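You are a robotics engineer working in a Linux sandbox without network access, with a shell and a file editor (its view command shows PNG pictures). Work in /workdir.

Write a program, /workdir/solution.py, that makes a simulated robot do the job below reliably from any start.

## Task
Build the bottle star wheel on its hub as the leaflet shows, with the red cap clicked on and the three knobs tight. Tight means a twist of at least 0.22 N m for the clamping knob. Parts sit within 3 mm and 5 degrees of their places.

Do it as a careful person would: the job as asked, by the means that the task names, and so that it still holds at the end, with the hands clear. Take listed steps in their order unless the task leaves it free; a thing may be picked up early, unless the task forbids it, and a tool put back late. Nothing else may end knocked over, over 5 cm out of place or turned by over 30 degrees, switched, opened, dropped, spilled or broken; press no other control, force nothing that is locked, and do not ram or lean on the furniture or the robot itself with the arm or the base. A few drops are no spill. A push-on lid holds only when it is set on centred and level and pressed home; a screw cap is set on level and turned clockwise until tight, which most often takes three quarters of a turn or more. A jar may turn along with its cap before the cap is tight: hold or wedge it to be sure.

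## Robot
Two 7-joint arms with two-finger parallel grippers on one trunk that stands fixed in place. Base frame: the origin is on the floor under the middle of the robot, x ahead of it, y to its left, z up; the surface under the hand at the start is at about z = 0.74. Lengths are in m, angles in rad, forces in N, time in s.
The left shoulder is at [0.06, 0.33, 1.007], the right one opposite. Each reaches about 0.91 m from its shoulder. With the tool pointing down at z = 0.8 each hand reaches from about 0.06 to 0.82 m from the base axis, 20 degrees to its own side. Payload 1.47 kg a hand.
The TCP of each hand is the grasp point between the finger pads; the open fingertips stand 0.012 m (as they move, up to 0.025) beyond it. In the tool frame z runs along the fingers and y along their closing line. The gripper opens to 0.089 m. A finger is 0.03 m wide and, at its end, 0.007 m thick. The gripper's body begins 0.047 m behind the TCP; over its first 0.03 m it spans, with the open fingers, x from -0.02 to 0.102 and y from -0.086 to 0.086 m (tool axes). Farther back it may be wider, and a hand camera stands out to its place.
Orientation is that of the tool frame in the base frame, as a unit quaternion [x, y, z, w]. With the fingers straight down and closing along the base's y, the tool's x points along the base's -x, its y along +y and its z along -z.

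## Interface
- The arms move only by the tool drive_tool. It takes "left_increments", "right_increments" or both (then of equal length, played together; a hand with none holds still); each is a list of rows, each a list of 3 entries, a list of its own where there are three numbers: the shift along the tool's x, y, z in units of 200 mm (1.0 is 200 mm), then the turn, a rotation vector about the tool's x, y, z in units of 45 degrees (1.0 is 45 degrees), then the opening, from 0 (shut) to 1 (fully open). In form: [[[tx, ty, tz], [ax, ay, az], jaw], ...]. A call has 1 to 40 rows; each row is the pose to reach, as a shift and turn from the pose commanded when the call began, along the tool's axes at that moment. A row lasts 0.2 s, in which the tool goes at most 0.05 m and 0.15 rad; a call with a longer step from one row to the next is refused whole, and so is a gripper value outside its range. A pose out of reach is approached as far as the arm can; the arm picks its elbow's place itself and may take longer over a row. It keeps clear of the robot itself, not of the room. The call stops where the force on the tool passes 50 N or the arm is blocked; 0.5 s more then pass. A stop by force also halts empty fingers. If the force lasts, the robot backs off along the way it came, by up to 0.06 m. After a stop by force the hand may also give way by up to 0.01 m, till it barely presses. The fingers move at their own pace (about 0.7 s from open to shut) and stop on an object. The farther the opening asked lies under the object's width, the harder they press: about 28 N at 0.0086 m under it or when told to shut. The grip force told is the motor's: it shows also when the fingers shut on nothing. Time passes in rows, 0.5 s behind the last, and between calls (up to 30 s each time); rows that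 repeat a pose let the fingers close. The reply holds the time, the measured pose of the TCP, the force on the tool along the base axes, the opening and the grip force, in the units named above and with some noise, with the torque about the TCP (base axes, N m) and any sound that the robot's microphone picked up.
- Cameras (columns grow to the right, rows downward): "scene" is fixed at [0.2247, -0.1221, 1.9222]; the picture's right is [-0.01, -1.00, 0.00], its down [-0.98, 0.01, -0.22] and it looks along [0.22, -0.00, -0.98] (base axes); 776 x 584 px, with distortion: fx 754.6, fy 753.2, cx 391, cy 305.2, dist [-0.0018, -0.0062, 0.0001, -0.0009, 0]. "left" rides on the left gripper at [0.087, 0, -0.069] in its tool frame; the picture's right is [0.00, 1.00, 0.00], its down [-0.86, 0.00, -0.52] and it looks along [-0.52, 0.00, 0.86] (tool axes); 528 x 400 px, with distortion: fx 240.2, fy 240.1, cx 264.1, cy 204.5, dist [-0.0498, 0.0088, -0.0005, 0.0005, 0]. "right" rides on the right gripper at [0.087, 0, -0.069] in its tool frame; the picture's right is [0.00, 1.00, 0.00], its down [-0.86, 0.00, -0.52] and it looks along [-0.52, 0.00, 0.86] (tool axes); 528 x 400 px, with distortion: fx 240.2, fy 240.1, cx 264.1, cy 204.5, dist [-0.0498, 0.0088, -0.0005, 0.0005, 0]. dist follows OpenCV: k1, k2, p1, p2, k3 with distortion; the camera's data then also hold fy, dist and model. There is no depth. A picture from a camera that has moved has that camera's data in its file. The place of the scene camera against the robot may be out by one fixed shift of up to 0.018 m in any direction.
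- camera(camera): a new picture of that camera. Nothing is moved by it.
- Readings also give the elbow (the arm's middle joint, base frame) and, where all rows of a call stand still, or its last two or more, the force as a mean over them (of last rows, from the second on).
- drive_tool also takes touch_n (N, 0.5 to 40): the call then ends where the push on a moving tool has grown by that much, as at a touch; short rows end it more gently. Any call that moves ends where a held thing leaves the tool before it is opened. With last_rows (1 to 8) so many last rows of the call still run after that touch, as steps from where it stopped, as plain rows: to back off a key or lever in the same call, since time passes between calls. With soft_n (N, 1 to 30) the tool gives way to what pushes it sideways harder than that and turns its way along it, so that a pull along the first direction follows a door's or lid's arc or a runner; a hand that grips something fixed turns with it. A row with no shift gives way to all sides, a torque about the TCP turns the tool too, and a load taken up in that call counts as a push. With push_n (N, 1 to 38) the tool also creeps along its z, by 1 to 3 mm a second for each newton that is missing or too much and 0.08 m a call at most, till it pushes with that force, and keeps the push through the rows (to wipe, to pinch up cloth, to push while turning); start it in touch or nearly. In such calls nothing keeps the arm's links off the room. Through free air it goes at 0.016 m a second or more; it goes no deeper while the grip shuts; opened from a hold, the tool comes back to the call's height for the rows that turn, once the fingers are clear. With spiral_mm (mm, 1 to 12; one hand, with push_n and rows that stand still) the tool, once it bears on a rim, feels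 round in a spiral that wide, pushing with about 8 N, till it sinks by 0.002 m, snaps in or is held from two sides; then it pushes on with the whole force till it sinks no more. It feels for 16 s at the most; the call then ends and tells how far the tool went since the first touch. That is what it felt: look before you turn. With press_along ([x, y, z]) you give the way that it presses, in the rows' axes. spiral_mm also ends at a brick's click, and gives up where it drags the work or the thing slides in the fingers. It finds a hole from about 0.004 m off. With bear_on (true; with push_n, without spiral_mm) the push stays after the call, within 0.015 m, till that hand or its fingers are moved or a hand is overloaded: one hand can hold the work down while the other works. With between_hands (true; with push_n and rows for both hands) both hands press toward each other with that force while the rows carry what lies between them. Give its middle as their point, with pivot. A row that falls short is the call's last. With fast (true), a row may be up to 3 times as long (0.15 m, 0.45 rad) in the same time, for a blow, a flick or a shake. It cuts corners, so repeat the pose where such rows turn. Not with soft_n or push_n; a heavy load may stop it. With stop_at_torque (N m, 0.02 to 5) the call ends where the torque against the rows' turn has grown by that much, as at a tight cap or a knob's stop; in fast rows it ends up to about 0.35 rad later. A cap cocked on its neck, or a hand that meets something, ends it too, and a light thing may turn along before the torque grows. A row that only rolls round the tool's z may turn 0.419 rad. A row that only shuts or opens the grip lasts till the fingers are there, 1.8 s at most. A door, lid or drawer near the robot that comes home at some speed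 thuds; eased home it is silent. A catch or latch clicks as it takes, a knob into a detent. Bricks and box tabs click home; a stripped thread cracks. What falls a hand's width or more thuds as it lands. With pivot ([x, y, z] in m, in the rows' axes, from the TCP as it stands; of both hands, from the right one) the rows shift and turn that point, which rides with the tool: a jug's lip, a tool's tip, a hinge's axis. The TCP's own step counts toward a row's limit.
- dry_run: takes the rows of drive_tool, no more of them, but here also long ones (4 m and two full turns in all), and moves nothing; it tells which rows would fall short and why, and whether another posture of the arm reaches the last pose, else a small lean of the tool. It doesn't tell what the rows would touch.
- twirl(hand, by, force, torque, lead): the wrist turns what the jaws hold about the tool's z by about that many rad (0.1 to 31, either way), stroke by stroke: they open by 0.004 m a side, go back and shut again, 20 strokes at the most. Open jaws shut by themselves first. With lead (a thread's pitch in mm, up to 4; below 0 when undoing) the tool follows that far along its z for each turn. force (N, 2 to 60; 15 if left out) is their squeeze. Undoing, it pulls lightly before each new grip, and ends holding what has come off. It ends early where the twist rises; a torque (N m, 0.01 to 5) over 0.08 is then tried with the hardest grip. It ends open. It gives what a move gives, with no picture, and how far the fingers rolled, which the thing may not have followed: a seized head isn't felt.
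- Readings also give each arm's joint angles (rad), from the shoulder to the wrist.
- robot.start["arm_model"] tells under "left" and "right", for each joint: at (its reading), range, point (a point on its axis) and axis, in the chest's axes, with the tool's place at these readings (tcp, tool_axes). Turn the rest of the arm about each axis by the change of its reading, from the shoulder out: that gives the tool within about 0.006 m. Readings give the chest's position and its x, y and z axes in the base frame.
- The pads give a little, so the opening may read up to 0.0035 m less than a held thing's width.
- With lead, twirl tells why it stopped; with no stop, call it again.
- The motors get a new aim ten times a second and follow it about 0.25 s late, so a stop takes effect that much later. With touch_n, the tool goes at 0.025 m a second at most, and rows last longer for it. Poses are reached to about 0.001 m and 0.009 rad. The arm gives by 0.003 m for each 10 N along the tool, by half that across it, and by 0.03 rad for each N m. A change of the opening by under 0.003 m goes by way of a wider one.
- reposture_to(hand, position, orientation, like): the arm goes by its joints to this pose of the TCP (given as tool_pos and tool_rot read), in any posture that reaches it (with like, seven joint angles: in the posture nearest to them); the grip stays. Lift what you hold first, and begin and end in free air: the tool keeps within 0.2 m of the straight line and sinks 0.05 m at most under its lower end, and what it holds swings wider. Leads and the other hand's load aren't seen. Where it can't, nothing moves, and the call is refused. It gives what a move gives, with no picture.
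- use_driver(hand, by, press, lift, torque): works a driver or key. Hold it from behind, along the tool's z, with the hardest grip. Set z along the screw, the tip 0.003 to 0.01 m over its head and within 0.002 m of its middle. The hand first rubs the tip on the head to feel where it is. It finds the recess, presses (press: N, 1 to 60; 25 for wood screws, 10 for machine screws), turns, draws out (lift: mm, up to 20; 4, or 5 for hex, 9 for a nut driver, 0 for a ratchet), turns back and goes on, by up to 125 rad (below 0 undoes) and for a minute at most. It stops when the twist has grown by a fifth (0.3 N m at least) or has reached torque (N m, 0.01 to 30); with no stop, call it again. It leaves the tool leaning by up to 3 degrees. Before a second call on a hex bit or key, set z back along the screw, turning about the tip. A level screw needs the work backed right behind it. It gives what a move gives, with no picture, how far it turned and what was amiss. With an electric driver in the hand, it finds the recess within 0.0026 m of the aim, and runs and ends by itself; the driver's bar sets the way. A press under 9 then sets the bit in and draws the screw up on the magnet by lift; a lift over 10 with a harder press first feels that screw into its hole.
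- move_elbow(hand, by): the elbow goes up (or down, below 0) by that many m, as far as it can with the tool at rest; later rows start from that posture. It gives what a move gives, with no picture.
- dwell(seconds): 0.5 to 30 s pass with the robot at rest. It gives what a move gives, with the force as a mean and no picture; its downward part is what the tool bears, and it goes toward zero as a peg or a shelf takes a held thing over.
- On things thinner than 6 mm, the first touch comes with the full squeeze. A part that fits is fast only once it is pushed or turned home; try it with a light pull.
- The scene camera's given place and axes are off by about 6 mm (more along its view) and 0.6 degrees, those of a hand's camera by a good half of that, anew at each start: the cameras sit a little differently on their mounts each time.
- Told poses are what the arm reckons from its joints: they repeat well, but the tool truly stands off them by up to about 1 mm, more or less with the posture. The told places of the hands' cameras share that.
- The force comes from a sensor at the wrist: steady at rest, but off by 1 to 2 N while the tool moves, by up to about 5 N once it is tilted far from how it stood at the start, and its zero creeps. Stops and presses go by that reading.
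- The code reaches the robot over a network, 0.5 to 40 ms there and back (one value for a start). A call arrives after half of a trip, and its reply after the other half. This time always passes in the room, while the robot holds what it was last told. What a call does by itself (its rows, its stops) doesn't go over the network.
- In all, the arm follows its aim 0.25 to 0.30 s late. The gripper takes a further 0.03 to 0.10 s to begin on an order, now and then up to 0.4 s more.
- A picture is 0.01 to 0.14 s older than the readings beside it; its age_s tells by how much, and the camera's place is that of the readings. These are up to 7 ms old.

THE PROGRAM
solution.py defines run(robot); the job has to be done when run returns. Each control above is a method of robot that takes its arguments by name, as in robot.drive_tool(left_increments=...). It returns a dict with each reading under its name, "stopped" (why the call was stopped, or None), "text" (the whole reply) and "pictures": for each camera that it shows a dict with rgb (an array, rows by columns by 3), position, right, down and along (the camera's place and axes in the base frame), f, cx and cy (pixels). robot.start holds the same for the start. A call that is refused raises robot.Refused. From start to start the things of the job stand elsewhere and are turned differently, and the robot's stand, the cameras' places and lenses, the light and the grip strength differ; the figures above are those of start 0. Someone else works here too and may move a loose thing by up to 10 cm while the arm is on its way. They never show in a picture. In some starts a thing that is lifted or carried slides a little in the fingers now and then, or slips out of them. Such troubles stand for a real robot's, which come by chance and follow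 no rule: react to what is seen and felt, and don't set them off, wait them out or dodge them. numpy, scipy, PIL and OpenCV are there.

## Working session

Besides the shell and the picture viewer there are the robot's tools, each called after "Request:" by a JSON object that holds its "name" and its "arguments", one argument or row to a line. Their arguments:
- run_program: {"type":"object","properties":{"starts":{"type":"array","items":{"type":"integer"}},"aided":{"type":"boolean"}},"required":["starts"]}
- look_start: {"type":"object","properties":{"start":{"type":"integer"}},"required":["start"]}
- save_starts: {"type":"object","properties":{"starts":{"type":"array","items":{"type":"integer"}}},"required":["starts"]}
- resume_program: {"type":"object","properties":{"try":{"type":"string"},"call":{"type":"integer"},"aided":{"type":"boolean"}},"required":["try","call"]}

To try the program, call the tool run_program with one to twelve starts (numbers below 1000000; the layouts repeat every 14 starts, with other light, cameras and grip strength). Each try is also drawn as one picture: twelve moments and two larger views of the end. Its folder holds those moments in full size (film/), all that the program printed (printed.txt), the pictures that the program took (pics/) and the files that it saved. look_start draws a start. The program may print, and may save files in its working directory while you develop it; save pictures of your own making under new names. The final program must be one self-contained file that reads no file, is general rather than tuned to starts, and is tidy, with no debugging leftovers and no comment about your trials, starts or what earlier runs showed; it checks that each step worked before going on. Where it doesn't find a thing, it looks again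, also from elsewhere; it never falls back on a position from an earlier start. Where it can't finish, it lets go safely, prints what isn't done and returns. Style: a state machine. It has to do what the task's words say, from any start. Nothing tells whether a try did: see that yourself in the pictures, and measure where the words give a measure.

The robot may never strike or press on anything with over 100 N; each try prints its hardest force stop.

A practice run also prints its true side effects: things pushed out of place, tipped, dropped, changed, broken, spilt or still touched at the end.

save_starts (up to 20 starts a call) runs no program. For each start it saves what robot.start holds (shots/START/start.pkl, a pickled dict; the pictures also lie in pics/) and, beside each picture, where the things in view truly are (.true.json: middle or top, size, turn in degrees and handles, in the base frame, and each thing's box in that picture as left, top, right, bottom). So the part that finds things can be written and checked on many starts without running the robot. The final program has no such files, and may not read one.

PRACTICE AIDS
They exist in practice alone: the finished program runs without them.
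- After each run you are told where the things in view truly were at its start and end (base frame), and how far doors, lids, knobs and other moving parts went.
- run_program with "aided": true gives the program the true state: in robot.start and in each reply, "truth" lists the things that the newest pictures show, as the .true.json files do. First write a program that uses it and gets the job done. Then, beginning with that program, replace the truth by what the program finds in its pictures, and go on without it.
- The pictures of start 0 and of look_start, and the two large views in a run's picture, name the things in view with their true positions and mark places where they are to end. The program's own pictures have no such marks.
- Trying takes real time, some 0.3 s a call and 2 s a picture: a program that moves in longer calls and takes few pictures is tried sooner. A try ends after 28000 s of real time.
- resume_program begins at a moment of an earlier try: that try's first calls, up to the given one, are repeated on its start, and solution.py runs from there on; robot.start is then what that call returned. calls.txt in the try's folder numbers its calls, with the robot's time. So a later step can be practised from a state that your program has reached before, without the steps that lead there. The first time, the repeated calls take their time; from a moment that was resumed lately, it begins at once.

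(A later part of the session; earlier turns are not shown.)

```bash
cd /workdir; cat dev/src/45_bench.py; cat dev/devhooks.py; cat dev/lg.sh
```

```text
# ---------------------------------------------------------------- knowing the table and getting about

LARGE = [PLATE, PLATE, DISC, HUB, RAIL, TRAY, RISER, RISER]
SMALL = [CAP] + [PAD] * 6 + [SPACER, WASHER, KNOB] * 3
SURE = 0.42       # the merit from which a thing counts as found
ELBOW_DRIFT = 0.8     # rad that the upper arm may roll before the arm takes up a new posture


def looking_at(point, distance, yaw, tilt):
    """The tool's pose at which its camera has the point in the middle of the picture."""
    pose = tool_down((0, 0, 0), yaw * DEG, tilt * DEG)
    return shifted(pose, point - apply(pose @ CAMERA, (0, 0, distance)))


class Bench:
    """What is known of the things on the table, and the moves that go round them or look at them."""

    def __init__(self, robot):
        self.rig = Rig(robot)
        self.arms = self.rig.arms[::-1]       # the arm at work comes first
        self.things, self.fitted, self.unsure = [], [], []
        self.wall = np.zeros(centres(Finder.CELL).shape[:2], bool)
        self.top = ~self.wall
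        self.ready = False

    @property
    def hub(self):
        return next((thing for thing in self.things if thing.shape is HUB), None)

    def others(self, *left_out):
        return [thing for thing in self.things if thing not in left_out]

    def missing(self, shapes):
        shapes = list(shapes)
        for thing in self.things:
            if thing.shape in shapes:
                shapes.remove(thing.shape)
        return shapes

    def room(self, load=None):
        return Room(self.others(load), self.wall)

    def planner(self):
        among = np.zeros(self.top.shape, np.uint8)
        spots = np.stack(cells(np.array([thing.middle for thing in self.things]), Finder.CELL)[::-1], 1)
        cv2.fillConvexPoly(among, cv2.convexHull(spots.astype(np.int32)), 1)
        return Planner(self.arms, self.things, self.wall, self.top & (among > 0))

    # -- moving

    def use(self, arm):
        self.arms.sort(key=lambda other: other is not arm)
        self.park(self.arms[1])

    def park(self, arm):
        rest = tool_down((0.27, 0.66 * arm.side, 1.08), 135 * DEG * arm.side)
        if np.linalg.norm(twist_to(arm.pose, rest)[:3]) > 0.02:
            self.travel(arm, rest)

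    def travel(self, arm, goal, points=None, load=None, floor=0.085, then=(), pace=1.0):
        """Goes to the goal over everything, in a posture from which the arm can then go on."""
        room = self.room(load)
        points = hand_points(arm.opening, arm.jaw * FULL_OPEN) if points is None else points

        def route(start, joints, twist=np.pi):
            path, joints = room.route(arm, start, joints, goal, points, floor, 0.04 * pace, 0.13 * pace)
            return path if path and abs(joints[2]) < twist and arm.follow(joints, then) is not None else None

        path = route(arm.aim, arm.joints, np.pi if load else ELBOW_DRIFT)
        if path is None:
            self.reposture(arm, goal, room.height(arm.aim, points, 0.2), route)
            path = route(arm.aim, arm.joints)
        stopped = arm.drive(path + [goal]) if path else "there is no way there"
        if stopped:
            DEV.note("NOT ARRIVED", stopped, goal, arm.pose, arm.joints)  #dev
            raise Trouble(f"the {arm.hand} arm did not arrive: {stopped}")

    def reposture(self, arm, goal, height, route):
        """Rises, and takes up a posture in free air from which there is a route to the goal."""
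        home = np.array([0.36, 0.3 * arm.side, 1.08])
        for share in (0.25, 0.5, 0.75, 1):
            stage = frame((1 - share) * np.r_[goal[:2, 3], home[2]] + share * home, goal[:3, :3])
            joints = arm.posture(stage)
            if joints is not None and route(stage, joints):
                DEV.note("reposture", arm.hand, arm.joints, joints)  #dev
                arm.slide(shifted(arm.aim, UP * max(0, height - arm.aim[2, 3])), 0.025)
                self.rig.call("reposture_to", hand=arm.hand, position=(stage[:3, 3] - arm.offset).tolist(), like=joints.tolist(),
                              orientation=Rotation.from_matrix(stage[:3, :3]).as_quat().tolist())
                arm.aim = arm.pose
                return

    # -- looking

    def sweep(self, turn):
        """Pictures from above the whole table, each half with its own hand."""
        views = []
        for arm in self.rig.arms:
            self.use(arm)
            arm.jaw = 1.0
            across = 0.02 + 0.135 * (np.arange(7) + turn % 2 / 2)
            for x, y in [(0.56, y) for y in across[::-1]] + [(0.34, y) for y in across]:
                poses = (looking_at(np.array([x, y * arm.side, 1.03]), 0, (yaw + 40 * (turn % 3)) * arm.side, 25)
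                         for yaw in (90, 140, 190))
                for pose in islice((pose for pose in poses if arm.posture(pose) is not None), 1):
                    with suppress(Trouble):
                        self.travel(arm, pose, floor=0.14)
                        views.append(arm.look())
        return views

    def views_round(self, point, styles=((0.19, 10),) * 3, arms=None):
        """Close pictures of a point from several sides, one for each distance and tilt in styles."""
        room, points = self.room(), hand_points(FULL_OPEN)

        def station(arm, yaw, distance, tilt):
            for turn, farther in product((0, 12, -12, 25, -25), (0, 0.04, 0.08)):
                pose = looking_at(point, distance + farther, yaw * arm.side, tilt + turn)
                if (tilt + turn < 50 and pose[2, 3] > TABLE_Z + 0.08 and room.lack(apply(pose, points), TRAVEL_MARGIN) < -0.02
                        and arm.posture(pose) is not None):
                    return pose
            return None

        sides = {arm: [yaw for yaw in range(-20, 290, 30) if station(arm, yaw, *styles[0]) is not None] for arm in arms or self.arms}
        arm = max(sides, key=lambda arm: min(len(sides[arm]), 7))
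        self.use(arm)
        arm.jaw = 1.0
        yaws = np.percentile(sides[arm], np.linspace(10, 90, len(styles))) if sides[arm] else []
        poses = [pose for pose in (station(arm, yaw, *style) for yaw, style in zip(yaws, styles)) if pose is not None]
        if poses and abs(arm.posture(poses[-1])[6] - arm.joints[6]) < abs(arm.posture(poses[0])[6] - arm.joints[6]):
            poses.reverse()
        views = []
        for pose in poses:
            with suppress(Trouble):
                self.travel(arm, pose)
                views.append(arm.look())
        return views

    def find_large(self, finder):
        for shape in self.missing(LARGE):
            pose, score = finder.large(shape)
            DEV.note("large", shape.name, pose, score)  #dev
            if score > (0.38 if shape is RISER else 0.3):
                self.things.append(Thing(shape, pose, shape not in FIXTURES, score))
                finder.explain(self.things[-1])

    def find_small(self, finder, where):
        found = finder.gather(self.missing(SMALL), where)
        DEV.things("small", found)  #dev
        self.things += found
        self.unsure += finder.unsure

    def survey(self, turn):
        """Finds all that is not on the hub anew; the first time, it also sets up the cameras and arms."""
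        views = self.sweep(turn)
        if not self.ready:
            self.things = []
            finder = Finder(views, [])
            self.find_large(finder)
            if self.hub is None or self.missing([PLATE]):
                raise Trouble("the hub and a star plate are not in sight")
            self.top, self.wall = finder.ground(self.hub.middle)
            self.set_up_arms(views)
        self.things, self.unsure = [self.hub, *self.fitted], []
        finder = Finder(views, self.things)
        self.find_large(finder)
        self.top, self.wall = finder.ground(self.hub.middle)
        self.find_small(finder, cv2.dilate(np.uint8(self.top), round_brush(4)) > 0)

    def set_up_arms(self, views):
        """Finds how each camera sits, and corrects the arms so that both have the hub at one place."""
        hub, seen = self.hub, {}
        for arm in self.arms[:]:
            self.set_up_camera(arm, views)
            close = self.views_round(hub.middle, [(0.2, 10)] * 3, [arm])
            poses = [fit(HUB, hub.pose @ about("z", turn), close, self.others(hub), doubt(5, 0.3, 3), (10, 5, 3, 2))
                     for turn in np.arange(4) * np.pi / 2]
            seen[arm], score = max(poses, key=lambda entry: entry[1])
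            DEV.note("hub seen", arm.hand, len(close), seen[arm], np.array([entry[1] for entry in poses]))  #dev
            if score < 0.3:
                raise Trouble(f"the {arm.hand} camera does not make out the hub")
        first, second = seen.values()
        middle = nudged(first, twist_to(first, second) / 2)
        hub.pose = upright((*middle[:2, 3], TABLE_Z), heading(middle))
        for arm, pose in seen.items():
            shift = hub.pose[:3, 3] - pose[:3, 3]
            arm.offset, arm.aim = arm.offset + shift, shifted(arm.aim, shift)
            for view in (view for view in views if view.hand == arm.hand):
                view.tool = shifted(view.tool, shift)
        self.ready = True

    def set_up_camera(self, arm, views):
        plate = min((thing for thing in self.things if thing.shape is PLATE),
                    key=lambda thing: np.linalg.norm(thing.middle - arm.shoulder - (0.3, 0, 0)))
        close = self.views_round(plate.middle, [(0.2, 0), (0.19, 42), (0.26, -10), (0.17, 15), (0.2, 42), (0.2, 0)], [arm])
        fitted, score = fit(PLATE, plate.pose, close, reaches=(14, 9, 5))
        wide = best_views([view for view in views if view.hand == arm.hand], plate.middle, [], 3)
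        unmoved = np.linalg.norm(twist_to(plate.pose, fitted)[:3]) < 0.008
        plate.pose, score = calibrate(PLATE, fitted, close + wide * bool(unmoved))
        DEV.note("calibrated", arm.hand, len(close), score, twist_to(CAMERA, self.rig.mounts[arm.hand]) * 1e3)  #dev
        if score < 0.45:
            self.rig.mounts[arm.hand] = CAMERA
            raise Trouble(f"the {arm.hand} camera could not be set up")

    def inspect(self, point):
        """Looks closely round a point: checks the loose things there and finds missing ones."""
        distance = 0.23 if self.missing([PLATE, PLATE, DISC]) else 0.19
        views = self.views_round(np.r_[point[:2], max(point[2], TABLE_Z + 0.015)], [(distance, 10)] * 3)
        for thing in [thing for thing in self.things if thing.loose]:
            showing = best_views(views, thing.middle, self.others(thing), 3)
            if len(showing) > 1 and np.linalg.norm((thing.middle - point)[:2]) < 0.1 + thing.shape.radius:
                pose, score = refine(thing.shape, thing.pose, showing, self.others(thing))
                DEV.note("recheck", thing.shape.name, pose, twist_to(thing.pose, pose)[:3] * 1e3, thing.merit, score)  #dev
                if score > SURE:
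                    thing.pose, thing.merit = pose, score
                elif score < 0.6 * thing.merit:
                    self.things.remove(thing)
        if views:
            finder = Finder(views, self.things)
            if self.missing([PLATE, PLATE, DISC]):
                self.find_large(finder)
            self.find_small(finder, np.linalg.norm(finder.grid - point[:2], axis=2) < 0.14)

    def correction(self, views, load):
        """The small move from where the wheel is known to be to where these views have it."""
        top = [thing for thing in self.fitted if thing.shape in (PLATE, DISC)][-1:] or [self.hub]
        pose, score = fit(top[0].shape, top[0].pose, views, self.others(top[0], load) + [load], doubt(1, 0.4, 0.7), (5, 3, 2))
        change = twist_to(top[0].pose, pose)
        DEV.note("  wheel", change * 1e3, score)  #dev
        return pose @ inverse(top[0].pose) if score > 0.45 and np.linalg.norm(change[:3]) < 0.003 else np.eye(4)


# ---- dev hooks (not in the final program)
import pickle as _pickle, time as _time, base64 as _b64, zlib as _zlib, traceback as _tb
np.set_printoptions(precision=2, suppress=True, linewidth=220)
def _show(T): return np.r_[T[:3, 3] * 1000, np.degrees([heading(T), lean(T)])].round(1)
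class _Dev:
    calls = 0; clock = 0; log = None; t0 = _time.time()
    def fmt(self, a):
        if isinstance(a, np.ndarray) and a.shape == (4, 4): return ' '.join(str(_show(a)).split())
        if isinstance(a, np.ndarray): return ' '.join(str(a).split())
        if isinstance(a, (float, np.floating)): return '%.3g' % a
        return str(a)
    def note(self, *a):
        if self.log is None: self.log = open('log.txt', 'w')
        self.log.write('%d %.0f ' % (self.calls, self.clock) + ' '.join(self.fmt(x) for x in a) + '\n'); self.log.flush()
    def things(self, tag, things):
        for t in things: self.note(tag, t.shape.name, t.pose, t.merit)
    def called(self, rig, control, arm=None):
        self.calls += 1
        if arm:
            with open('views.txt', 'a') as f: f.write(' '.join(map(str, [self.calls, arm.opening, *arm.offset, *arm.joints])) + '\n')
        if control != 'camera':
            r = rig.readings; self.clock = r['clock']
            extra = [l[:400] for l in r['text'].split('\n') if l.strip() and 'joints allow' not in l and not l.startswith(('left_', 'right_', 'clock', 'chest', 'stopped in'))]
            if extra: self.note('    TEXT', control, extra, [k for k in r if 'joints allow' not in k and not k.startswith(('left_', 'right_', 'clock', 'chest', 'stopped', 'text', 'pictures'))])
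    def feel(self, tag, arm, why=None):
        self.note(tag, arm.pose[:3, 3] * 1e3, 'F', arm.reading('contact_force'), 'Tq', arm.reading('wrist_torque'), 'op %.1f' % (arm.opening * 1e3), arm.reading('grasp_force'), why and why[:90])
    def snapshot(self, b):
        be = b.bench; idx = lambda t: be.things.index(t)
        s = dict(things=[(t.shape.name, t.pose, t.loose, t.merit, t.moves) for t in be.things], fitted=[idx(t) for t in be.fitted], wall=np.packbits(be.wall), top=np.packbits(be.top),
                 mounts=dict(be.rig.mounts), arms=[(a.hand, a.aim, a.jaw, a.offset) for a in be.arms], calls=self.calls, unsure=be.unsure,
                 start={k: be.rig.robot.start[k] for k in ('arm_model', 'chest position', 'chest axes')}, extra={k: v for k, v in vars(b).items() if isinstance(v, (int, float, bool))})
        _pickle.dump(s, open('state_%04d.pkl' % self.calls, 'wb'))
    def restore(self, robot, blob):
        s = _pickle.loads(_zlib.decompress(_b64.b64decode(blob)))
        for k, v in s['start'].items(): robot.start[k] = v
        b = Builder(robot); be = b.bench; shapes = {x.name: x for x in LARGE + SMALL}
        for n, p, l, m, mv in s['things']:
            be.things.append(Thing(shapes[n], p, l, m)); be.things[-1].moves = mv; be.things[-1].pose = p
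        be.fitted += [be.things[i] for i in s['fitted']]
        un = lambda x: np.unpackbits(x)[:be.wall.size].reshape(be.wall.shape) > 0
        be.wall, be.top, be.unsure = un(s['wall']), un(s['top']), s['unsure']
        be.ready = True; be.rig.mounts.update(s['mounts']); by = {a.hand: a for a in be.arms}
        be.arms[:] = [by[a[0]] for a in s['arms']]
        for h, aim, jaw, off in s['arms']: by[h].aim, by[h].jaw, by[h].offset = aim, jaw, off
        vars(b).update(s['extra']); self.calls = s['calls']
        return b
DEV = _Dev()
#!/bin/bash
# lg.sh RUNGLOB [egrep pattern] : log without noise
for d in /workdir/runs/$1; do echo "--- $(basename $d)"; grep -v -E '^[0-9]+ [0-9]+ (==|large|small|KNOWN|recheck)' $d/log.txt | grep -E "${2:-.}" | cut -c1-${3:-200}; done
```

```bash
cd /workdir; cat dev/src/50_build.py
```

```text
# ---------------------------------------------------------------- the state machine

MOST_TROUBLES = 30
MOST_SURVEYS = 6
PAD_MIDDLE = frame((0, 0, 0.018))     # where the fingers squeeze a part, along the tool's axes


def grip_doubt(tool, pose, spreads):
    """A prior for a held thing, from spreads along and about the tool's axes in mm and degrees."""
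    back, lever = tool[:3, :3].T, (tool @ PAD_MIDDLE - pose)[:3, 3]
    link = np.block([[back, back @ np.cross(lever, np.eye(3))], [np.zeros((3, 3)), back]])
    return link.T @ np.diag(1 / (np.array(spreads) * ([MM] * 3 + [DEG] * 3)) ** 2) @ link


class Builder:
    """Each state is a method that does one step, checks it and returns the next state."""

    def __init__(self, robot):
        self.bench = Bench(robot)
        self.plan = self.load = self.source = None
        self.surveys = self.troubles = self.put_backs = 0

    @property
    def arm(self):
        return self.bench.arms[0]

    def run(self, state):
        while state:
            try:
                DEV.note("==", state.__name__)  #dev
                state = state()
            except Trouble as trouble:
                DEV.note("TROUBLE", trouble)  #dev
                print(f"Setback: {trouble}.")
                self.troubles += 1
                state = self.recover

    # -- finding and choosing

    def survey(self):
        if self.surveys == MOST_SURVEYS:
            return self.give_up
        self.surveys += 1
        self.bench.survey(self.surveys - 1)
        return self.examine

    def examine(self):
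        """A close look at each part that is doubtful or not upright, and wherever a missing one may be."""
        bench = self.bench
        for thing in [thing for thing in bench.things if thing.loose and thing.shape in SMALL]:
            if thing in bench.things and (thing.merit < SURE or lean(thing.pose) > 12 * DEG):
                DEV.note("examine", thing.shape.name, thing.pose, thing.merit)  #dev
                bench.things.remove(thing)
                bench.inspect(thing.middle)
        for spot in bench.unsure[:6]:
            if bench.missing(SMALL):
                DEV.note("examine spot", spot, [s.name for s in bench.missing(SMALL)])  #dev
                bench.inspect(np.r_[spot, TABLE_Z])
        DEV.things("KNOWN", bench.things)  #dev
        return self.survey if bench.missing(SMALL + [PLATE, PLATE, DISC]) and self.surveys == 1 else self.choose

    def choose(self):
        bench, self.plan = self.bench, None
        DEV.snapshot(self)  #dev
        seats = open_seats(bench.hub, bench.fitted)
        if not seats or len(bench.fitted) >= STOP_AFTER:
            return self.finish
        if not any(thing.loose and thing.shape is seats[0].shape for thing in bench.things):
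            return self.survey
        self.plan = bench.planner().next_move(seats)
        DEV.note("PLAN", self.plan.arm.hand, self.plan.thing.shape.name, self.plan.thing.pose, "->", self.plan.goal, "seat" if self.plan.seat else "table", "w", self.plan.width * 1e3, "droop", self.plan.droop / DEG, "tool", self.plan.thing.pose @ self.plan.hold)  #dev
        return self.approach

    # -- taking a part

    def lookouts(self):
        """The tool's way from a place beside the part to one just over it; the camera sees it from both."""
        plan, room = self.plan, self.bench.room()
        grip, points = plan.thing.pose @ plan.hold, hand_points(plan.opening + 0.03)
        poses = [shifted(grip @ frame((0, aside, -0.025)), UP * 0.02) for aside in (0, 0.07, -0.07)]
        lacks = [room.lack(np.vstack([apply(step, points) for step in [poses[0]] + line(poses[0], pose, 0.01, 1)]), 8) for pose in poses]
        near, *beside = [shifted(pose, UP * max(0, lack + 0.012)) for pose, lack in zip(poses, lacks)]
        beside = min(beside, key=lambda pose: pose[2, 3] + 0.2 * np.linalg.norm(pose[:3, 3] - plan.arm.shoulder)
                     + (plan.arm.posture(pose) is None))
        return beside, shifted(near, UP * (beside[2, 3] - near[2, 3])), near

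    def approach(self):
        """Goes over the part and makes sure of its place."""
        bench, plan = self.bench, self.plan
        arm, thing = plan.arm, plan.thing
        bench.use(arm)
        arm.jaw = (plan.opening + 0.03) / FULL_OPEN
        beside, over, near = self.lookouts()
        across = line(beside, over, 0.025, 0.1) + line(over, near, 0.02, 0.1)
        bench.travel(arm, beside, then=across + line(near, thing.pose @ plan.hold, 0.02, 0.1) + plan.way)
        views, others = [arm.look()], bench.others(thing)
        if arm.drive(across + [near]):
            raise Trouble(f"the hand met something over the {thing.shape.name}")
        views.append(arm.look())
        pose = fit(thing.shape, thing.pose, views, others, doubt(3, 1 + 4 * np.sin(lean(thing.pose)), 5), (8, 4, 2))[0]
        score, change = merit(thing.shape, pose, views[1:], others), twist_to(thing.pose, pose)
        DEV.note("  seen", change * 1e3, score)  #dev
        if score < 0.33:
            raise Trouble(f"the {thing.shape.name} is not where it was")
        thing.pose = pose
        return self.grip if np.linalg.norm(change[:3]) < 0.005 else self.choose

    def grip(self):
        plan, arm = self.plan, self.arm
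        grip = plan.thing.pose @ plan.hold
        arm.slide(shifted(grip, UP * (arm.aim[2, 3] - grip[2, 3])), 0.01, rest=1, jaw=plan.opening)
        stopped = arm.slide(grip, 0.005, rest=1, touch_n=6)
        if stopped and arm.pose[2, 3] > grip[2, 3] + 1.5 * MM:
            DEV.feel("  blocked", arm, stopped)  #dev
            raise Trouble(f"the fingers met something on the way down to the {plan.thing.shape.name}")
        arm.set_jaws(0)
        DEV.feel("  gripped", arm, stopped)  #dev
        if not -0.005 < arm.opening - plan.width < 0.0045:
            raise Trouble(f"the fingers did not close on the {plan.thing.shape.name} as they should")
        landed = inverse(grip) @ arm.pose
        plan.hold = plan.hold @ frame(landed[:3, 3] * (1, 0, 1))
        self.load, self.source, self.put_backs = plan.thing, plan.thing.pose, 0
        return self.tip_plate if plan.thing.shape is PLATE else self.lift

    def lift(self):
        plan, arm = self.plan, self.arm
        self.carry(line(arm.aim, shifted(arm.aim, UP * 0.03), 0.008, 0.1))
        self.measure_hold(arm.look(), (0.6, 0.5, 0.6, 0.4, 1.2, 0.7))
        return self.align if plan.seat else self.set_down

    def carry(self, path, **options):
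        stopped = self.arm.drive(path + path[-1:], **options)
        if stopped:
            DEV.feel("  carry", self.arm, stopped)  #dev
            raise Trouble(f"the {self.load.shape.name} was held up or lost on its way")

    def measure_hold(self, view, spreads=(0.3, 0.3, 0.4, 0.2, 0.5, 0.4)):
        """Finds how the part sits in the fingers; it may have slid or turned there."""
        plan, shape = self.plan, self.load.shape
        if self.arm.opening < plan.width - 0.006:
            raise Trouble(f"the {shape.name} slipped out of the fingers")
        held = inverse(plan.hold)
        guesses = [(view.tool @ held, spreads, 0.1)]
        guesses += [(shifted(view.tool @ PAD_MIDDLE @ about("y", turn * DEG) @ inverse(PAD_MIDDLE) @ held, -UP * drop * MM),
                     (2, 0.5, 4, 0.5, 10, 1.5), 0) for drop, turn in product((0, 6), (0, -15, 15))]
        found = []
        for guess, widths, bonus in guesses:
            pose, score = fit(shape, guess, [view], (), grip_doubt(view.tool, guess, widths), (6, 3, 2))
            found.append((score + bonus, pose))
            if found[0][0] > 0.72:
                break
        score, pose = max(found, key=lambda entry: entry[0])
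        DEV.note("  hold", twist_to(held, inverse(view.tool) @ pose) * 1e3, np.array([entry[0] for entry in found]))  #dev
        if score < 0.3:
            raise Trouble(f"the {shape.name} does not show in the fingers")
        self.load.pose, plan.hold = pose, inverse(pose) @ view.tool

    # -- setting a part down on the table

    def set_down(self):
        bench, plan, arm, thing = self.bench, self.plan, self.arm, self.load
        above = shifted(plan.goal, UP * 0.02) @ plan.hold
        bench.travel(arm, above, plan.points(), thing, then=[plan.goal @ plan.hold])
        with suppress(Trouble):
            self.measure_hold(arm.look())
        arm.slide(shifted(plan.goal, UP * 0.008) @ plan.hold, 0.01)
        stopped = arm.slide(shifted(plan.goal, -UP * 0.004) @ plan.hold, 0.002, touch_n=3)
        DEV.feel("  landed", arm, stopped)  #dev
        DEV.note("  above table", (arm.pose @ inverse(plan.hold))[2, 3] * 1e3 - plan.goal[2, 3] * 1e3)  #dev
        thing.moves += 1
        self.let_go(plan.goal)
        views, others = [arm.look()], bench.others(thing)
        pose = fit(thing.shape, thing.pose, views, others, doubt(3, 0.5 + 4 * np.sin(lean(thing.pose)), 15, 0.7), (8, 4, 2))[0]
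        score = merit(thing.shape, pose, views, others)
        DEV.note("  set down", twist_to(thing.pose, pose) * 1e3, score)  #dev
        if score < SURE:
            raise Trouble(f"the {thing.shape.name} did not stay where it was set down")
        thing.pose = pose
        return self.choose

    def let_go(self, pose):
        """Opens the fingers, and rises until they are clear of the part at this pose."""
        arm, thing = self.arm, self.load
        arm.set_jaws(self.plan.opening)
        thing.pose, self.load = pose, None
        lack = self.bench.room().lack(apply(arm.aim, hand_points(self.plan.opening + 0.03)), 8)
        arm.slide(shifted(arm.aim, UP * max(lack + 0.012, 0.035)), 0.012)
        arm.drive([arm.aim] * 2, jaw=self.plan.opening + 0.03)

    # -- fitting a small part

    def align(self):
        """Brings the part over its seat."""
        bench, plan, arm = self.bench, self.plan, self.arm
        above = shifted(plan.goal, UP * (plan.seat.entry - plan.seat.drop + 0.008)) @ plan.hold
        bench.travel(arm, above, plan.points(), self.load, then=line(above, plan.goal @ plan.hold, 0.02, 0.1))
        return self.insert

    def insert(self):
        """Measures the part and its seat in one picture, and lowers it; if it sticks, feels its way."""
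        bench, plan, arm, shape = self.bench, self.plan, self.arm, self.load.shape
        depth = plan.seat.entry - plan.seat.drop
        for attempt in range(4):
            view = arm.look()
            self.measure_hold(view)
            correction = bench.correction([view], self.load)
            entry, goal = (correction @ shifted(plan.goal, UP * rise) @ plan.hold for rise in (depth + 0.003, 0))
            arm.settle(entry)
            stopped = arm.slide(shifted(arm.aim, (goal - entry)[:3, 3]), 0.004, rest=1, touch_n=8)
            DEV.feel("  inserted", arm, stopped)  #dev
            DEV.note("  short", twist_to(goal, arm.pose) * 1e3)  #dev
            allowed = {CAP: 0.007, KNOB: 0.009}.get(shape, 0.002)
            if arm.pose[2, 3] - goal[2, 3] > allowed and shape is not WASHER:
                if arm.pose[2, 3] - goal[2, 3] < depth - 0.006:
                    arm.push(18, 8, soft_n=3)
                elif attempt:
                    arm.push(10, 2, spiral_mm=3)
                DEV.note("  short", twist_to(goal, arm.pose) * 1e3)  #dev
            seated = arm.pose[2, 3] - goal[2, 3] < allowed + 0.001
            if seated and shape is WASHER:
                self.measure_hold(arm.look())
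                seated = lean(self.load.pose) < 8 * DEG and self.load.pose[2, 3] < plan.goal[2, 3] + 0.005
            if seated:
                return {CAP: self.press_cap, KNOB: self.screw_knob}.get(shape, self.release)
            self.carry(line(arm.aim, shifted(arm.aim, UP * (entry[2, 3] + 0.005 - arm.aim[2, 3])), 0.006, 0.1))
        raise Trouble(f"the {shape.name} does not go onto its seat")

    def release(self):
        self.let_go(frame(self.plan.seat.pose[:3, 3], self.plan.goal[:3, :3]))
        return self.check

    def press_cap(self):
        rig = self.bench.rig
        rig.heard = ""
        for newtons in (25, 35):
            self.arm.push(newtons, 8)
            if rig.heard:
                return self.release
        raise Trouble("the red cap did not click")

    def screw_knob(self):
        arm = self.arm
        for _ in range(2):
            stopped = self.bench.rig.call("twirl", hand=arm.hand, by=31, force=20, torque=0.35, lead=1.25)
            arm.aim = arm.pose
            DEV.feel("  twirled", arm, stopped)  #dev
            DEV.note("  short", twist_to(self.plan.goal @ self.plan.hold, arm.pose) * 1e3, stopped)  #dev
            if stopped:
                break
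        return self.release

    def check(self):
        """Sees that the part sits on its seat."""
        bench, thing = self.bench, self.plan.thing
        views, others = [self.arm.look()], bench.others(thing)
        for closer in (False, True):
            views = bench.views_round(thing.middle) if closer else views
            expected = bench.correction(views, thing) @ thing.pose
            poses = [fit(thing.shape, expected @ about("z", turn * DEG), views, others, doubt(0.7, 1, 10, 2), (5, 3, 2))[0]
                     for turn in ((0, 20, 40) if thing.shape is KNOB else (0,))]
            score, pose = max(((merit(thing.shape, pose, views, others), pose) for pose in poses), key=lambda entry: entry[0])
            error = twist_to(expected, pose)
            DEV.note("  CHECK", thing.shape.name, error * 1e3, score)  #dev
            if score > 0.33 and np.linalg.norm(error[:3]) < 0.0025 and np.linalg.norm(error[3:5]) < 4 * DEG:
                thing.loose = False
                bench.fitted.append(thing)
                return self.choose
        raise Trouble(f"the {thing.shape.name} does not sit on its seat")

    # -- fitting a star plate

    def measure_swivel(self, view, swivels):
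        """Finds how the plate sits in the fingers; gives how far it has swivelled there, if that shows."""
        plan = self.plan
        if self.arm.opening < 0.015:
            raise Trouble("the star plate slipped out of the fingers")
        found = []
        for swivel in swivels:
            guess = view.tool @ inverse(plan.hold) @ drooped(swivel * DEG)
            found.append(fit(PLATE, guess, [view], (), grip_doubt(view.tool, guess, (4, 1, 4, 1, 8, 2)), (24, 12, 6, 3, 2)))
            if found[-1][1] > 0.55:
                break
        pose, score = max(found, key=lambda entry: entry[1])
        hold = inverse(pose) @ view.tool
        swivel = turn_of((hold @ inverse(plan.hold))[:3, :3])[1]
        DEV.note("  swivel", swivel / DEG, twist_to(plan.hold, drooped(swivel) @ hold) * 1e3, np.array([entry[1] for entry in found]), "op", self.arm.opening * 1e3)  #dev
        if score < 0.3:
            return None
        self.load.pose, plan.hold = pose, drooped(swivel) @ hold
        return swivel

    def on_stud_tops(self):
        return shifted(self.plan.goal, UP * (TABLE_Z + STUD_TOP - self.plan.goal[2, 3]))

    def tip_plate(self):
        self.carry(tipping(self.bench.room(self.load), self.source, self.plan.hold, self.plan.droop))
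        self.measure_swivel(self.arm.look(), range(0, int(85 - self.plan.droop / DEG), 8))
        return self.level_plate

    def level_plate(self):
        bench, plan, arm = self.bench, self.plan, self.arm
        down = levelling(self.on_stud_tops(), plan.hold, plan.droop, 60 * DEG - plan.droop)
        bench.travel(arm, down[0], hanging_points(plan.hold, plan.droop), self.load, 0, down, 0.6)
        swivel = self.measure_swivel(arm.look(), range(0, int(85 - plan.droop / DEG), 8))
        swivel = max(60 * DEG - plan.droop, 0 if swivel is None else swivel + 5 * DEG)
        self.carry(levelling(self.on_stud_tops(), plan.hold, plan.droop, swivel), touch_n=12)
        return self.lower_plate

    def lower_plate(self):
        plan, arm = self.plan, self.arm
        for attempt in range(4):
            if self.measure_swivel(arm.look(), (0, 4, -4, 8)) is None:
                raise Trouble("the star plate does not show in the fingers")
            entry, goal = shifted(self.on_stud_tops(), UP * MM) @ plan.hold, plan.goal @ plan.hold
            arm.settle(entry)
            stopped = arm.slide(shifted(arm.aim, (goal - entry)[:3, 3]), 0.004, rest=1, touch_n=12)
            DEV.feel("  lowered", arm, stopped)  #dev
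            DEV.note("  short", twist_to(goal, arm.pose) * 1e3)  #dev
            if arm.pose[2, 3] < (goal[2, 3] + 0.005 if attempt < 2 else entry[2, 3] - 0.016):
                return self.release
            self.carry(line(arm.aim, shifted(arm.aim, UP * (entry[2, 3] - arm.aim[2, 3])), 0.004, 0.1))
        raise Trouble("the star plate does not go onto the studs")

    # -- setbacks and the end

    def recover(self):
        """Frees the hand, and looks for the part that was being handled."""
        bench, arm, plan = self.bench, self.arm, self.plan
        if self.load and arm.opening > 0.6 * plan.width:
            return self.give_up
        if self.troubles >= MOST_TROUBLES:
            return self.give_up
        if plan is None:
            return self.survey
        thing, self.plan = plan.thing, None
        if self.load:
            thing.pose, self.load = arm.pose @ inverse(plan.hold), None
        arm.set_jaws(max(plan.opening, arm.opening))
        bench.things.remove(thing)
        bench.inspect(np.r_[thing.middle[:2], min(thing.middle[2], TABLE_Z + 0.08)])
        return self.survey if bench.missing([thing.shape] * (LARGE + SMALL).count(thing.shape)) else self.choose

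    def give_up(self):
        print("Not done.")

    def finish(self):
        for arm in self.bench.arms:
            self.bench.park(arm)
        print("The star wheel is built.")


def run(robot):
    builder = Builder(robot)
    builder.run(builder.survey)
```

```bash
cd /workdir; cat dev/src/20_vision.py
```

```text
# ---------------------------------------------------------------- pictures

CAMERA = frame((0.0868, 0, -0.0691), np.array([(0, 1, 0), (-0.8559, 0, -0.5171), (-0.5171, 0, 0.8559)]).T)
CHROMA = 2.0      # weight of a step in colour against a step in brightness
HUES = {"green": (-0.91, -0.42), "orange": (0.76, -0.65), "blue": (-0.55, 0.84),
        "red": (0.95, -0.31), "brass": (0.45, -0.89), "wood": (0.60, -0.80)}
PAINTS = ("unseen", "red", "orange", "brass", "wood", "green", "blue", "slate", "bright", "dark", "grey")


def fingertip(opening):
    """How far the fingertips stand beyond the TCP."""
    return np.sqrt(0.055 ** 2 - (opening / 2 - 0.009) ** 2) - 0.030


def gripper_boxes(opening):
    """The hand as boxes along the tool's axes: rows of middle and half size, fingers first."""
    tip, inner = fingertip(opening), opening / 2
    boxes = []
    for side in (1, -1):
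        for width, y0, y1, z0, z1 in ((0.0155, 0, 0.007, -0.011, 0), (0.016, 0, 0.014, -0.046, -0.011),
                                      (0.014, 0.002, 0.024, -0.058, -0.044), (0.009, 0, 0.038, -0.070, -0.054),
                                      (0.009, 0, 0.048, -0.095, -0.064)):
            boxes.append((0, side * (inner + (y0 + y1) / 2), tip + (z0 + z1) / 2, width, (y1 - y0) / 2, (z1 - z0) / 2))
    boxes += [(0, 0, -0.061, 0.026, 0.052, 0.015), (0, 0, -0.13, 0.038, 0.054, 0.055),
              (0, 0, -0.24, 0.05, 0.05, 0.06), (-0.045, 0, -0.098, 0.012, 0.02, 0.02),
              (0.088, 0, -0.08, 0.018, 0.014, 0.016), (0.055, 0, -0.105, 0.02, 0.006, 0.018)]
    return np.array(boxes)


class View:
    """One picture of a hand camera, with the pose that the tool had."""

    def __init__(self, picture, hand, opening, mounts, offset=0):
        self.hand, self.opening, self.mounts = hand, opening, mounts
        axes = np.array([picture["right"], picture["down"], picture["along"]]).T
        self.tool = frame(np.add(picture["position"], offset), Rotation.from_matrix(axes).as_matrix()) @ inverse(CAMERA)
        self.focal = np.array([picture["f"], picture.get("fy", picture["f"])])
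        self.centre = np.array([picture["cx"], picture["cy"]])
        self.lens = np.asarray(picture.get("dist", np.zeros(5)), float)
        self.rgb = np.ascontiguousarray(picture["rgb"])
        self.size = np.array(self.rgb.shape[1::-1])
        tones = cv2.cvtColor(self.rgb, cv2.COLOR_RGB2YCrCb).astype(np.float32)
        tones[..., 1:] = (tones[..., 1:] - 128) * CHROMA
        self.tones = cv2.GaussianBlur(tones, (0, 0), 0.7)
        self.clear = self._clear_of_hand()

    @property
    def camera(self):
        return self.tool @ self.mounts[self.hand]

    def _pixels(self, local):
        depth = np.maximum(local[..., 2], 1e-3)
        x, y = np.clip(local[..., 0] / depth, -2, 2), np.clip(local[..., 1] / depth, -2, 2)
        k1, k2, p1, p2, k3 = self.lens
        r2 = x * x + y * y
        gain = 1 + r2 * (k1 + r2 * (k2 + r2 * k3))
        bent = np.stack([x * gain + 2 * p1 * x * y + p2 * (r2 + 2 * x * x),
                         y * gain + p1 * (r2 + 2 * y * y) + 2 * p2 * x * y], -1)
        return bent * self.focal + self.centre

    def project(self, points):
        return self._pixels(apply(inverse(self.camera), points))

    def rays(self, pixels):
        matrix = np.array([(self.focal[0], 0, self.centre[0]), (0, self.focal[1], self.centre[1]), (0, 0, 1)])
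        flat = cv2.undistortPoints(np.asarray(pixels, float).reshape(-1, 1, 2), matrix, self.lens)[:, 0]
        return np.c_[flat, np.ones(len(flat))] @ self.camera[:3, :3].T

    def at_height(self, pixels, height):
        rays, eye = self.rays(pixels), self.camera[:3, 3]
        return eye + rays * (height - eye[2]) / np.minimum(rays[:, 2:], -1e-3)

    def _clear_of_hand(self):
        clear = np.ones(self.size[::-1], np.uint8)
        signs = np.array([(x, y, z) for x in (-1, 1) for y in (-1, 1) for z in (-1, 1)])
        for box in gripper_boxes(self.opening)[:11]:
            corners = apply(inverse(self.mounts[self.hand]), box[:3] + signs * (box[3:] + 1 * MM))
            hull = cv2.convexHull(self._pixels(corners).astype(np.int32))
            cv2.fillConvexPoly(clear, hull, 0)
        clear[[0, -1]] = 0
        clear[:, [0, -1]] = 0
        return cv2.erode(clear, np.ones((5, 5), np.uint8))

    def sample(self, image, pixels, how=cv2.INTER_LINEAR):
        flat = pixels.reshape(-1, 2).astype(np.float32)
        rows = np.zeros((-(-len(flat) // 1024) * 1024 or 1024, 2), np.float32)
        rows[:len(flat)] = flat
        values = cv2.remap(image, rows.reshape(-1, 1024, 2), None, how, borderMode=cv2.BORDER_REPLICATE)
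        return values.reshape(-1, *image.shape[2:])[:len(flat)].reshape(*pixels.shape[:-1], *image.shape[2:])

    def sees(self, pixels):
        return self.sample(self.clear, pixels, cv2.INTER_NEAREST) > 0

    @cached_property
    def paints(self):
        """Each pixel's number in PAINTS, with the grey of the table as the white balance."""
        rgb = cv2.GaussianBlur(self.rgb.astype(np.float32), (0, 0), 0.8)
        some = rgb[self.clear > 0][::7]
        top = some.max(1)
        grey = some[(top - some.min(1) < 0.25 * top) & (top > 30) & (top < 150)]
        balance = np.median(grey, 0) if len(grey) > 100 else np.float32(85)
        hue, depth, value = cv2.split(cv2.cvtColor(rgb / balance, cv2.COLOR_RGB2HSV))
        vivid = (depth > 0.25) & (depth * value > 0.15)
        tests = [self.clear == 0, vivid & ((hue < 13) | (hue > 330)),
                 vivid & (hue < np.minimum(22 + 20 * depth, 36)) & (depth > 0.45),
                 vivid & (hue > 43) & (hue < 75) & (depth > 0.5), vivid & (hue < 75), vivid & (hue < 180),
                 vivid & (depth > 0.42), (hue > 190) & (hue < 250) & (depth > 0.14) & (depth * value > 0.09),
                 value > 1.45, value < 0.58]
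        return np.select(tests, range(len(tests)), len(tests)).astype(np.uint8)

    def painted(self, *names):
        return np.isin(self.paints, [PAINTS.index(name) for name in names])

    @cached_property
    def steps(self):
        """How clear a step runs through each pixel, in each of eight directions."""
        level = np.sqrt((cv2.blur(self.tones[..., 0], (7, 7)) + 10) / 100)
        right, down = (cv2.Sobel(self.tones, -1, *order, scale=0.125) for order in ((1, 0), (0, 1)))
        across = [np.linalg.norm(np.cos(a) * right + np.sin(a) * down, axis=2) / level
                  for a in np.arange(8) * np.pi / 8]
        inner = cv2.erode(self.clear, np.ones((3, 3), np.uint8))
        return np.array([np.clip((across[k] - 0.7 * across[k - 4] - 1.5) / 6, 0, 1) * inner
                         for k in range(8)], np.float16)

    @cached_property
    def guides(self):
        """The steps, widened and set against the clutter round them, for a coarse search."""
        wide = [cv2.GaussianBlur(cv2.dilate(step.astype(np.float32), np.ones((3, 3))), (0, 0), 1)
                for step in self.steps]
        return np.array([step - 0.7 * cv2.blur(step, (17, 17)) for step in wide], np.float16)


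# ---------------------------------------------------------------- fitting a model to edges

def hidden_by(things, points, eye):
    """Which points are hidden from the eye by any of the things."""
    hidden = np.zeros(len(points), bool)
    if not len(points):
        return hidden
    target = points.mean(0)
    spread = np.linalg.norm(points - target, axis=1).max()
    for thing in things:
        offset, ray = thing.middle - target, eye - target
        share = np.clip(offset @ ray / (ray @ ray), 0, 1)
        if np.linalg.norm(offset - share * ray) < thing.shape.reach + spread:
            back = inverse(thing.pose)
            hidden |= thing.shape.hides(apply(back, points), apply(back, eye))
    return hidden


class Outline:
    """The edges of a shape that show in a view, and the steps in the picture near each."""

    def __init__(self, shape, pose, view, others=(), reach=0):
        self.view, self.shape = view, shape
        eye = apply(inverse(pose), view.camera[:3, 3])
        rows = shape.edges
        sight = unit(eye - rows[:, :3])
        first, second = (rows[:, 6:9] * sight).sum(1), (rows[:, 9:12] * sight).sum(1)
        rim = first * second < 0
        showing = rim | ((rows[:, 12] > 0) & (np.minimum(first, second) > 0.12))
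        rows, rim, sight = rows[showing], rim[showing], sight[showing]
        outward = unit(rows[:, 6:9] + rows[:, 9:12])
        showing = ~shape.hides(rows[:, :3] + 0.1 * MM * outward, eye)
        points = apply(pose, rows[:, :3])
        pixels = view.project(points)
        along = view.project(apply(pose, rows[:, :3] + MM * rows[:, 3:6])) - pixels
        across = view.project(apply(pose, rows[:, :3] + MM * outward)) - pixels
        scale = view.focal[0] * MM / np.linalg.norm(eye)
        showing &= view.sees(pixels) & (np.linalg.norm(along, axis=1) > 0.25 * scale)
        showing[showing] = ~hidden_by(others, points[showing], view.camera[:3, 3])
        along = unit(along[showing])
        normals = np.c_[along[:, 1], -along[:, 0]]
        self.normals = normals * np.where((normals * across[showing]).sum(1) < 0, -1, 1)[:, None]
        self.points, self.pixels = rows[showing, :3], pixels[showing]
        if reach:
            side = unit(np.cross(rows[showing, 3:6], sight[showing]))
            side *= np.sign((side * outward[showing]).sum(1))[:, None]
            beyond = self.points + side * 2.0 * MM / scale - 0.3 * sight[showing] * np.linalg.norm(eye)
            self.border = rim[showing] & ~shape.hides(beyond, eye)
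            self._find_steps(along, shape.colour, reach)

    def _find_steps(self, along, colour, reach):
        """The three best steps across each edge: their offsets in pixels and their strengths."""
        offsets = np.arange(-reach - 1.5, reach + 1.6, 0.5)
        line = self.pixels[:, None] + offsets[:, None] * self.normals[:, None]
        tones = sum(self.view.sample(self.view.tones, line + k * along[:, None]) for k in (-1, 0, 1)) / 3
        change = (tones[:, 2:] - tones[:, :-2])
        level = np.sqrt((tones[..., 0].mean(1, keepdims=True) + 10) / 100)
        strength = np.linalg.norm(change, axis=2) / level
        if colour:
            fading = -(change[..., 1:] @ np.array(HUES[colour])) / level
            leaving = strength * np.clip(fading / 2.5, 0, 1)
            strength = np.where(self.border[:, None], leaving, strength)
        strength *= self.view.sees(line[:, 1:-1])
        left, middle, right = strength[:, :-2], strength[:, 1:-1], strength[:, 2:]
        peaks = np.where((middle > left) & (middle >= right), middle, 0)
        best = np.argsort(-peaks, axis=1)[:, :3]
        left, middle, right, self.strengths = (np.take_along_axis(a, best, 1) for a in (left, middle, right, peaks))
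        self.offsets = offsets[2:-2][best] + 0.25 * (left - right) / np.minimum(left - 2 * middle + right, -1e-6)

    def match(self, pose, width):
        """Residual in pixels and weight of each edge point at this pose."""
        moved = ((self.view.project(apply(pose, self.points)) - self.pixels) * self.normals).sum(1)
        residuals = self.offsets - moved[:, None]
        quality = np.clip((self.strengths - 2.0) / 8.0, 0, 1) * (1 + 0.3 * np.clip(self.strengths / 40, 0, 1)) / 1.3
        weights = quality / (1 + (residuals / width) ** 2) ** 2
        best = weights.argmax(1)[:, None]
        return np.take_along_axis(residuals, best, 1)[:, 0], np.take_along_axis(weights, best, 1)[:, 0]

    def slopes(self, pose):
        """Pixels across each edge per metre that its point moves."""
        camera = self.view.camera
        local = apply(inverse(camera) @ pose, self.points)
        depth = local[:, 2:]
        flat = np.c_[self.normals, -(self.normals * local[:, :2] / depth).sum(1)]
        return flat * self.view.focal[0] / depth @ camera[:3, :3].T

    def equations(self, pose, width):
        """Normal equations for the twist of the shape, allowing for the arm's error and a blurred size."""
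        residuals, weights = self.match(pose, width)
        slopes = self.slopes(pose)
        jacobian = np.c_[slopes, np.cross(self.points @ pose[:3, :3].T, slopes)]
        weights = weights / (1 + weights.sum() / 150) / 0.4 ** 2
        matrix = jacobian.T @ (jacobian * weights[:, None])
        depth = np.r_[apply(pose, self.shape.middle) - self.view.camera[:3, 3], 0, 0, 0] * 0.3 * MM / self.shape.reach
        spread = np.diag(np.array([0.15 * MM] * 3 + [0.001] * 3) ** 2) + np.outer(depth, depth)
        soften = np.linalg.inv(np.eye(6) + matrix @ spread)
        return soften @ matrix, soften @ jacobian.T @ (residuals * weights)


def doubt(shift, tilt, spin=None, height=None):
    """How firmly a fit is tied to its first pose, from spreads in mm and degrees."""
    spreads = [shift * MM, shift * MM, (height or shift) * MM, tilt * DEG, tilt * DEG, (spin or tilt) * DEG]
    return np.diag(1 / np.array(spreads) ** 2)


def fit(shape, pose, views, others=(), prior=None, reaches=(6, 3, 2)):
    """Refines a pose on the edges in the views; gives the pose and the share of edges found."""
    start = pose
    prior = doubt(15, 20) if prior is None else prior
    for reach in reaches:
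        outlines = [Outline(shape, pose, view, others, reach) for view in views]
        outlines = [o for o in outlines if len(o.points) > 5]
        for width in (reach, reach * 0.6, reach * 0.4, reach * 0.4):
            matrix, vector = prior.copy(), prior @ twist_to(pose, start)
            for outline in outlines:
                part = outline.equations(pose, width)
                matrix, vector = matrix + part[0], vector + part[1]
            pose = nudged(pose, np.linalg.solve(matrix, vector))
    return pose, agreement(outlines, pose)


def agreement(outlines, pose):
    weights = [o.match(pose, 1.5)[1] for o in outlines]
    return sum(w.sum() for w in weights) / (sum(len(w) for w in weights) + 10)


def calibrate(shape, pose, views, others=()):
    """Finds how the cameras really sit on the hands from views of one thing at rest."""
    mounts = views[0].mounts
    hands = sorted({view.hand for view in views})
    size = 6 + 6 * len(hands)
    for reach in (9, 6, 3, 2, 2):
        outlines = [Outline(shape, pose, view, others, reach) for view in views]
        for width in (reach, reach * 0.6, reach * 0.4):
            matrix, vector = np.zeros((size, size)), np.zeros(size)
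            matrix[:6, :6] = doubt(20, 20)
            for outline in outlines:
                view, k = outline.view, 6 + 6 * hands.index(outline.view.hand)
                axes, arm = view.tool[:3, :3], pose[:3, 3] - view.camera[:3, 3]
                link = np.zeros((6, size))
                link[:, :6] = np.eye(6)
                link[:3, k:k + 3] = link[3:, k + 3:k + 6] = -axes
                link[:3, k + 3:k + 6] = np.cross(arm, axes.T).T
                part = outline.equations(pose, width)
                matrix, vector = matrix + link.T @ part[0] @ link, vector + link.T @ part[1]
            for k, hand in zip(range(6, size, 6), hands):
                matrix[k:k + 6, k:k + 6] += doubt(3, 0.4)
                vector[k:k + 6] += doubt(3, 0.4) @ twist_to(mounts[hand], CAMERA)
            step = np.linalg.solve(matrix, vector)
            pose = nudged(pose, step[:6])
            for k, hand in zip(range(6, size, 6), hands):
                mounts[hand] = nudged(mounts[hand], step[k:k + 6])
    return pose, agreement(outlines, pose)
```

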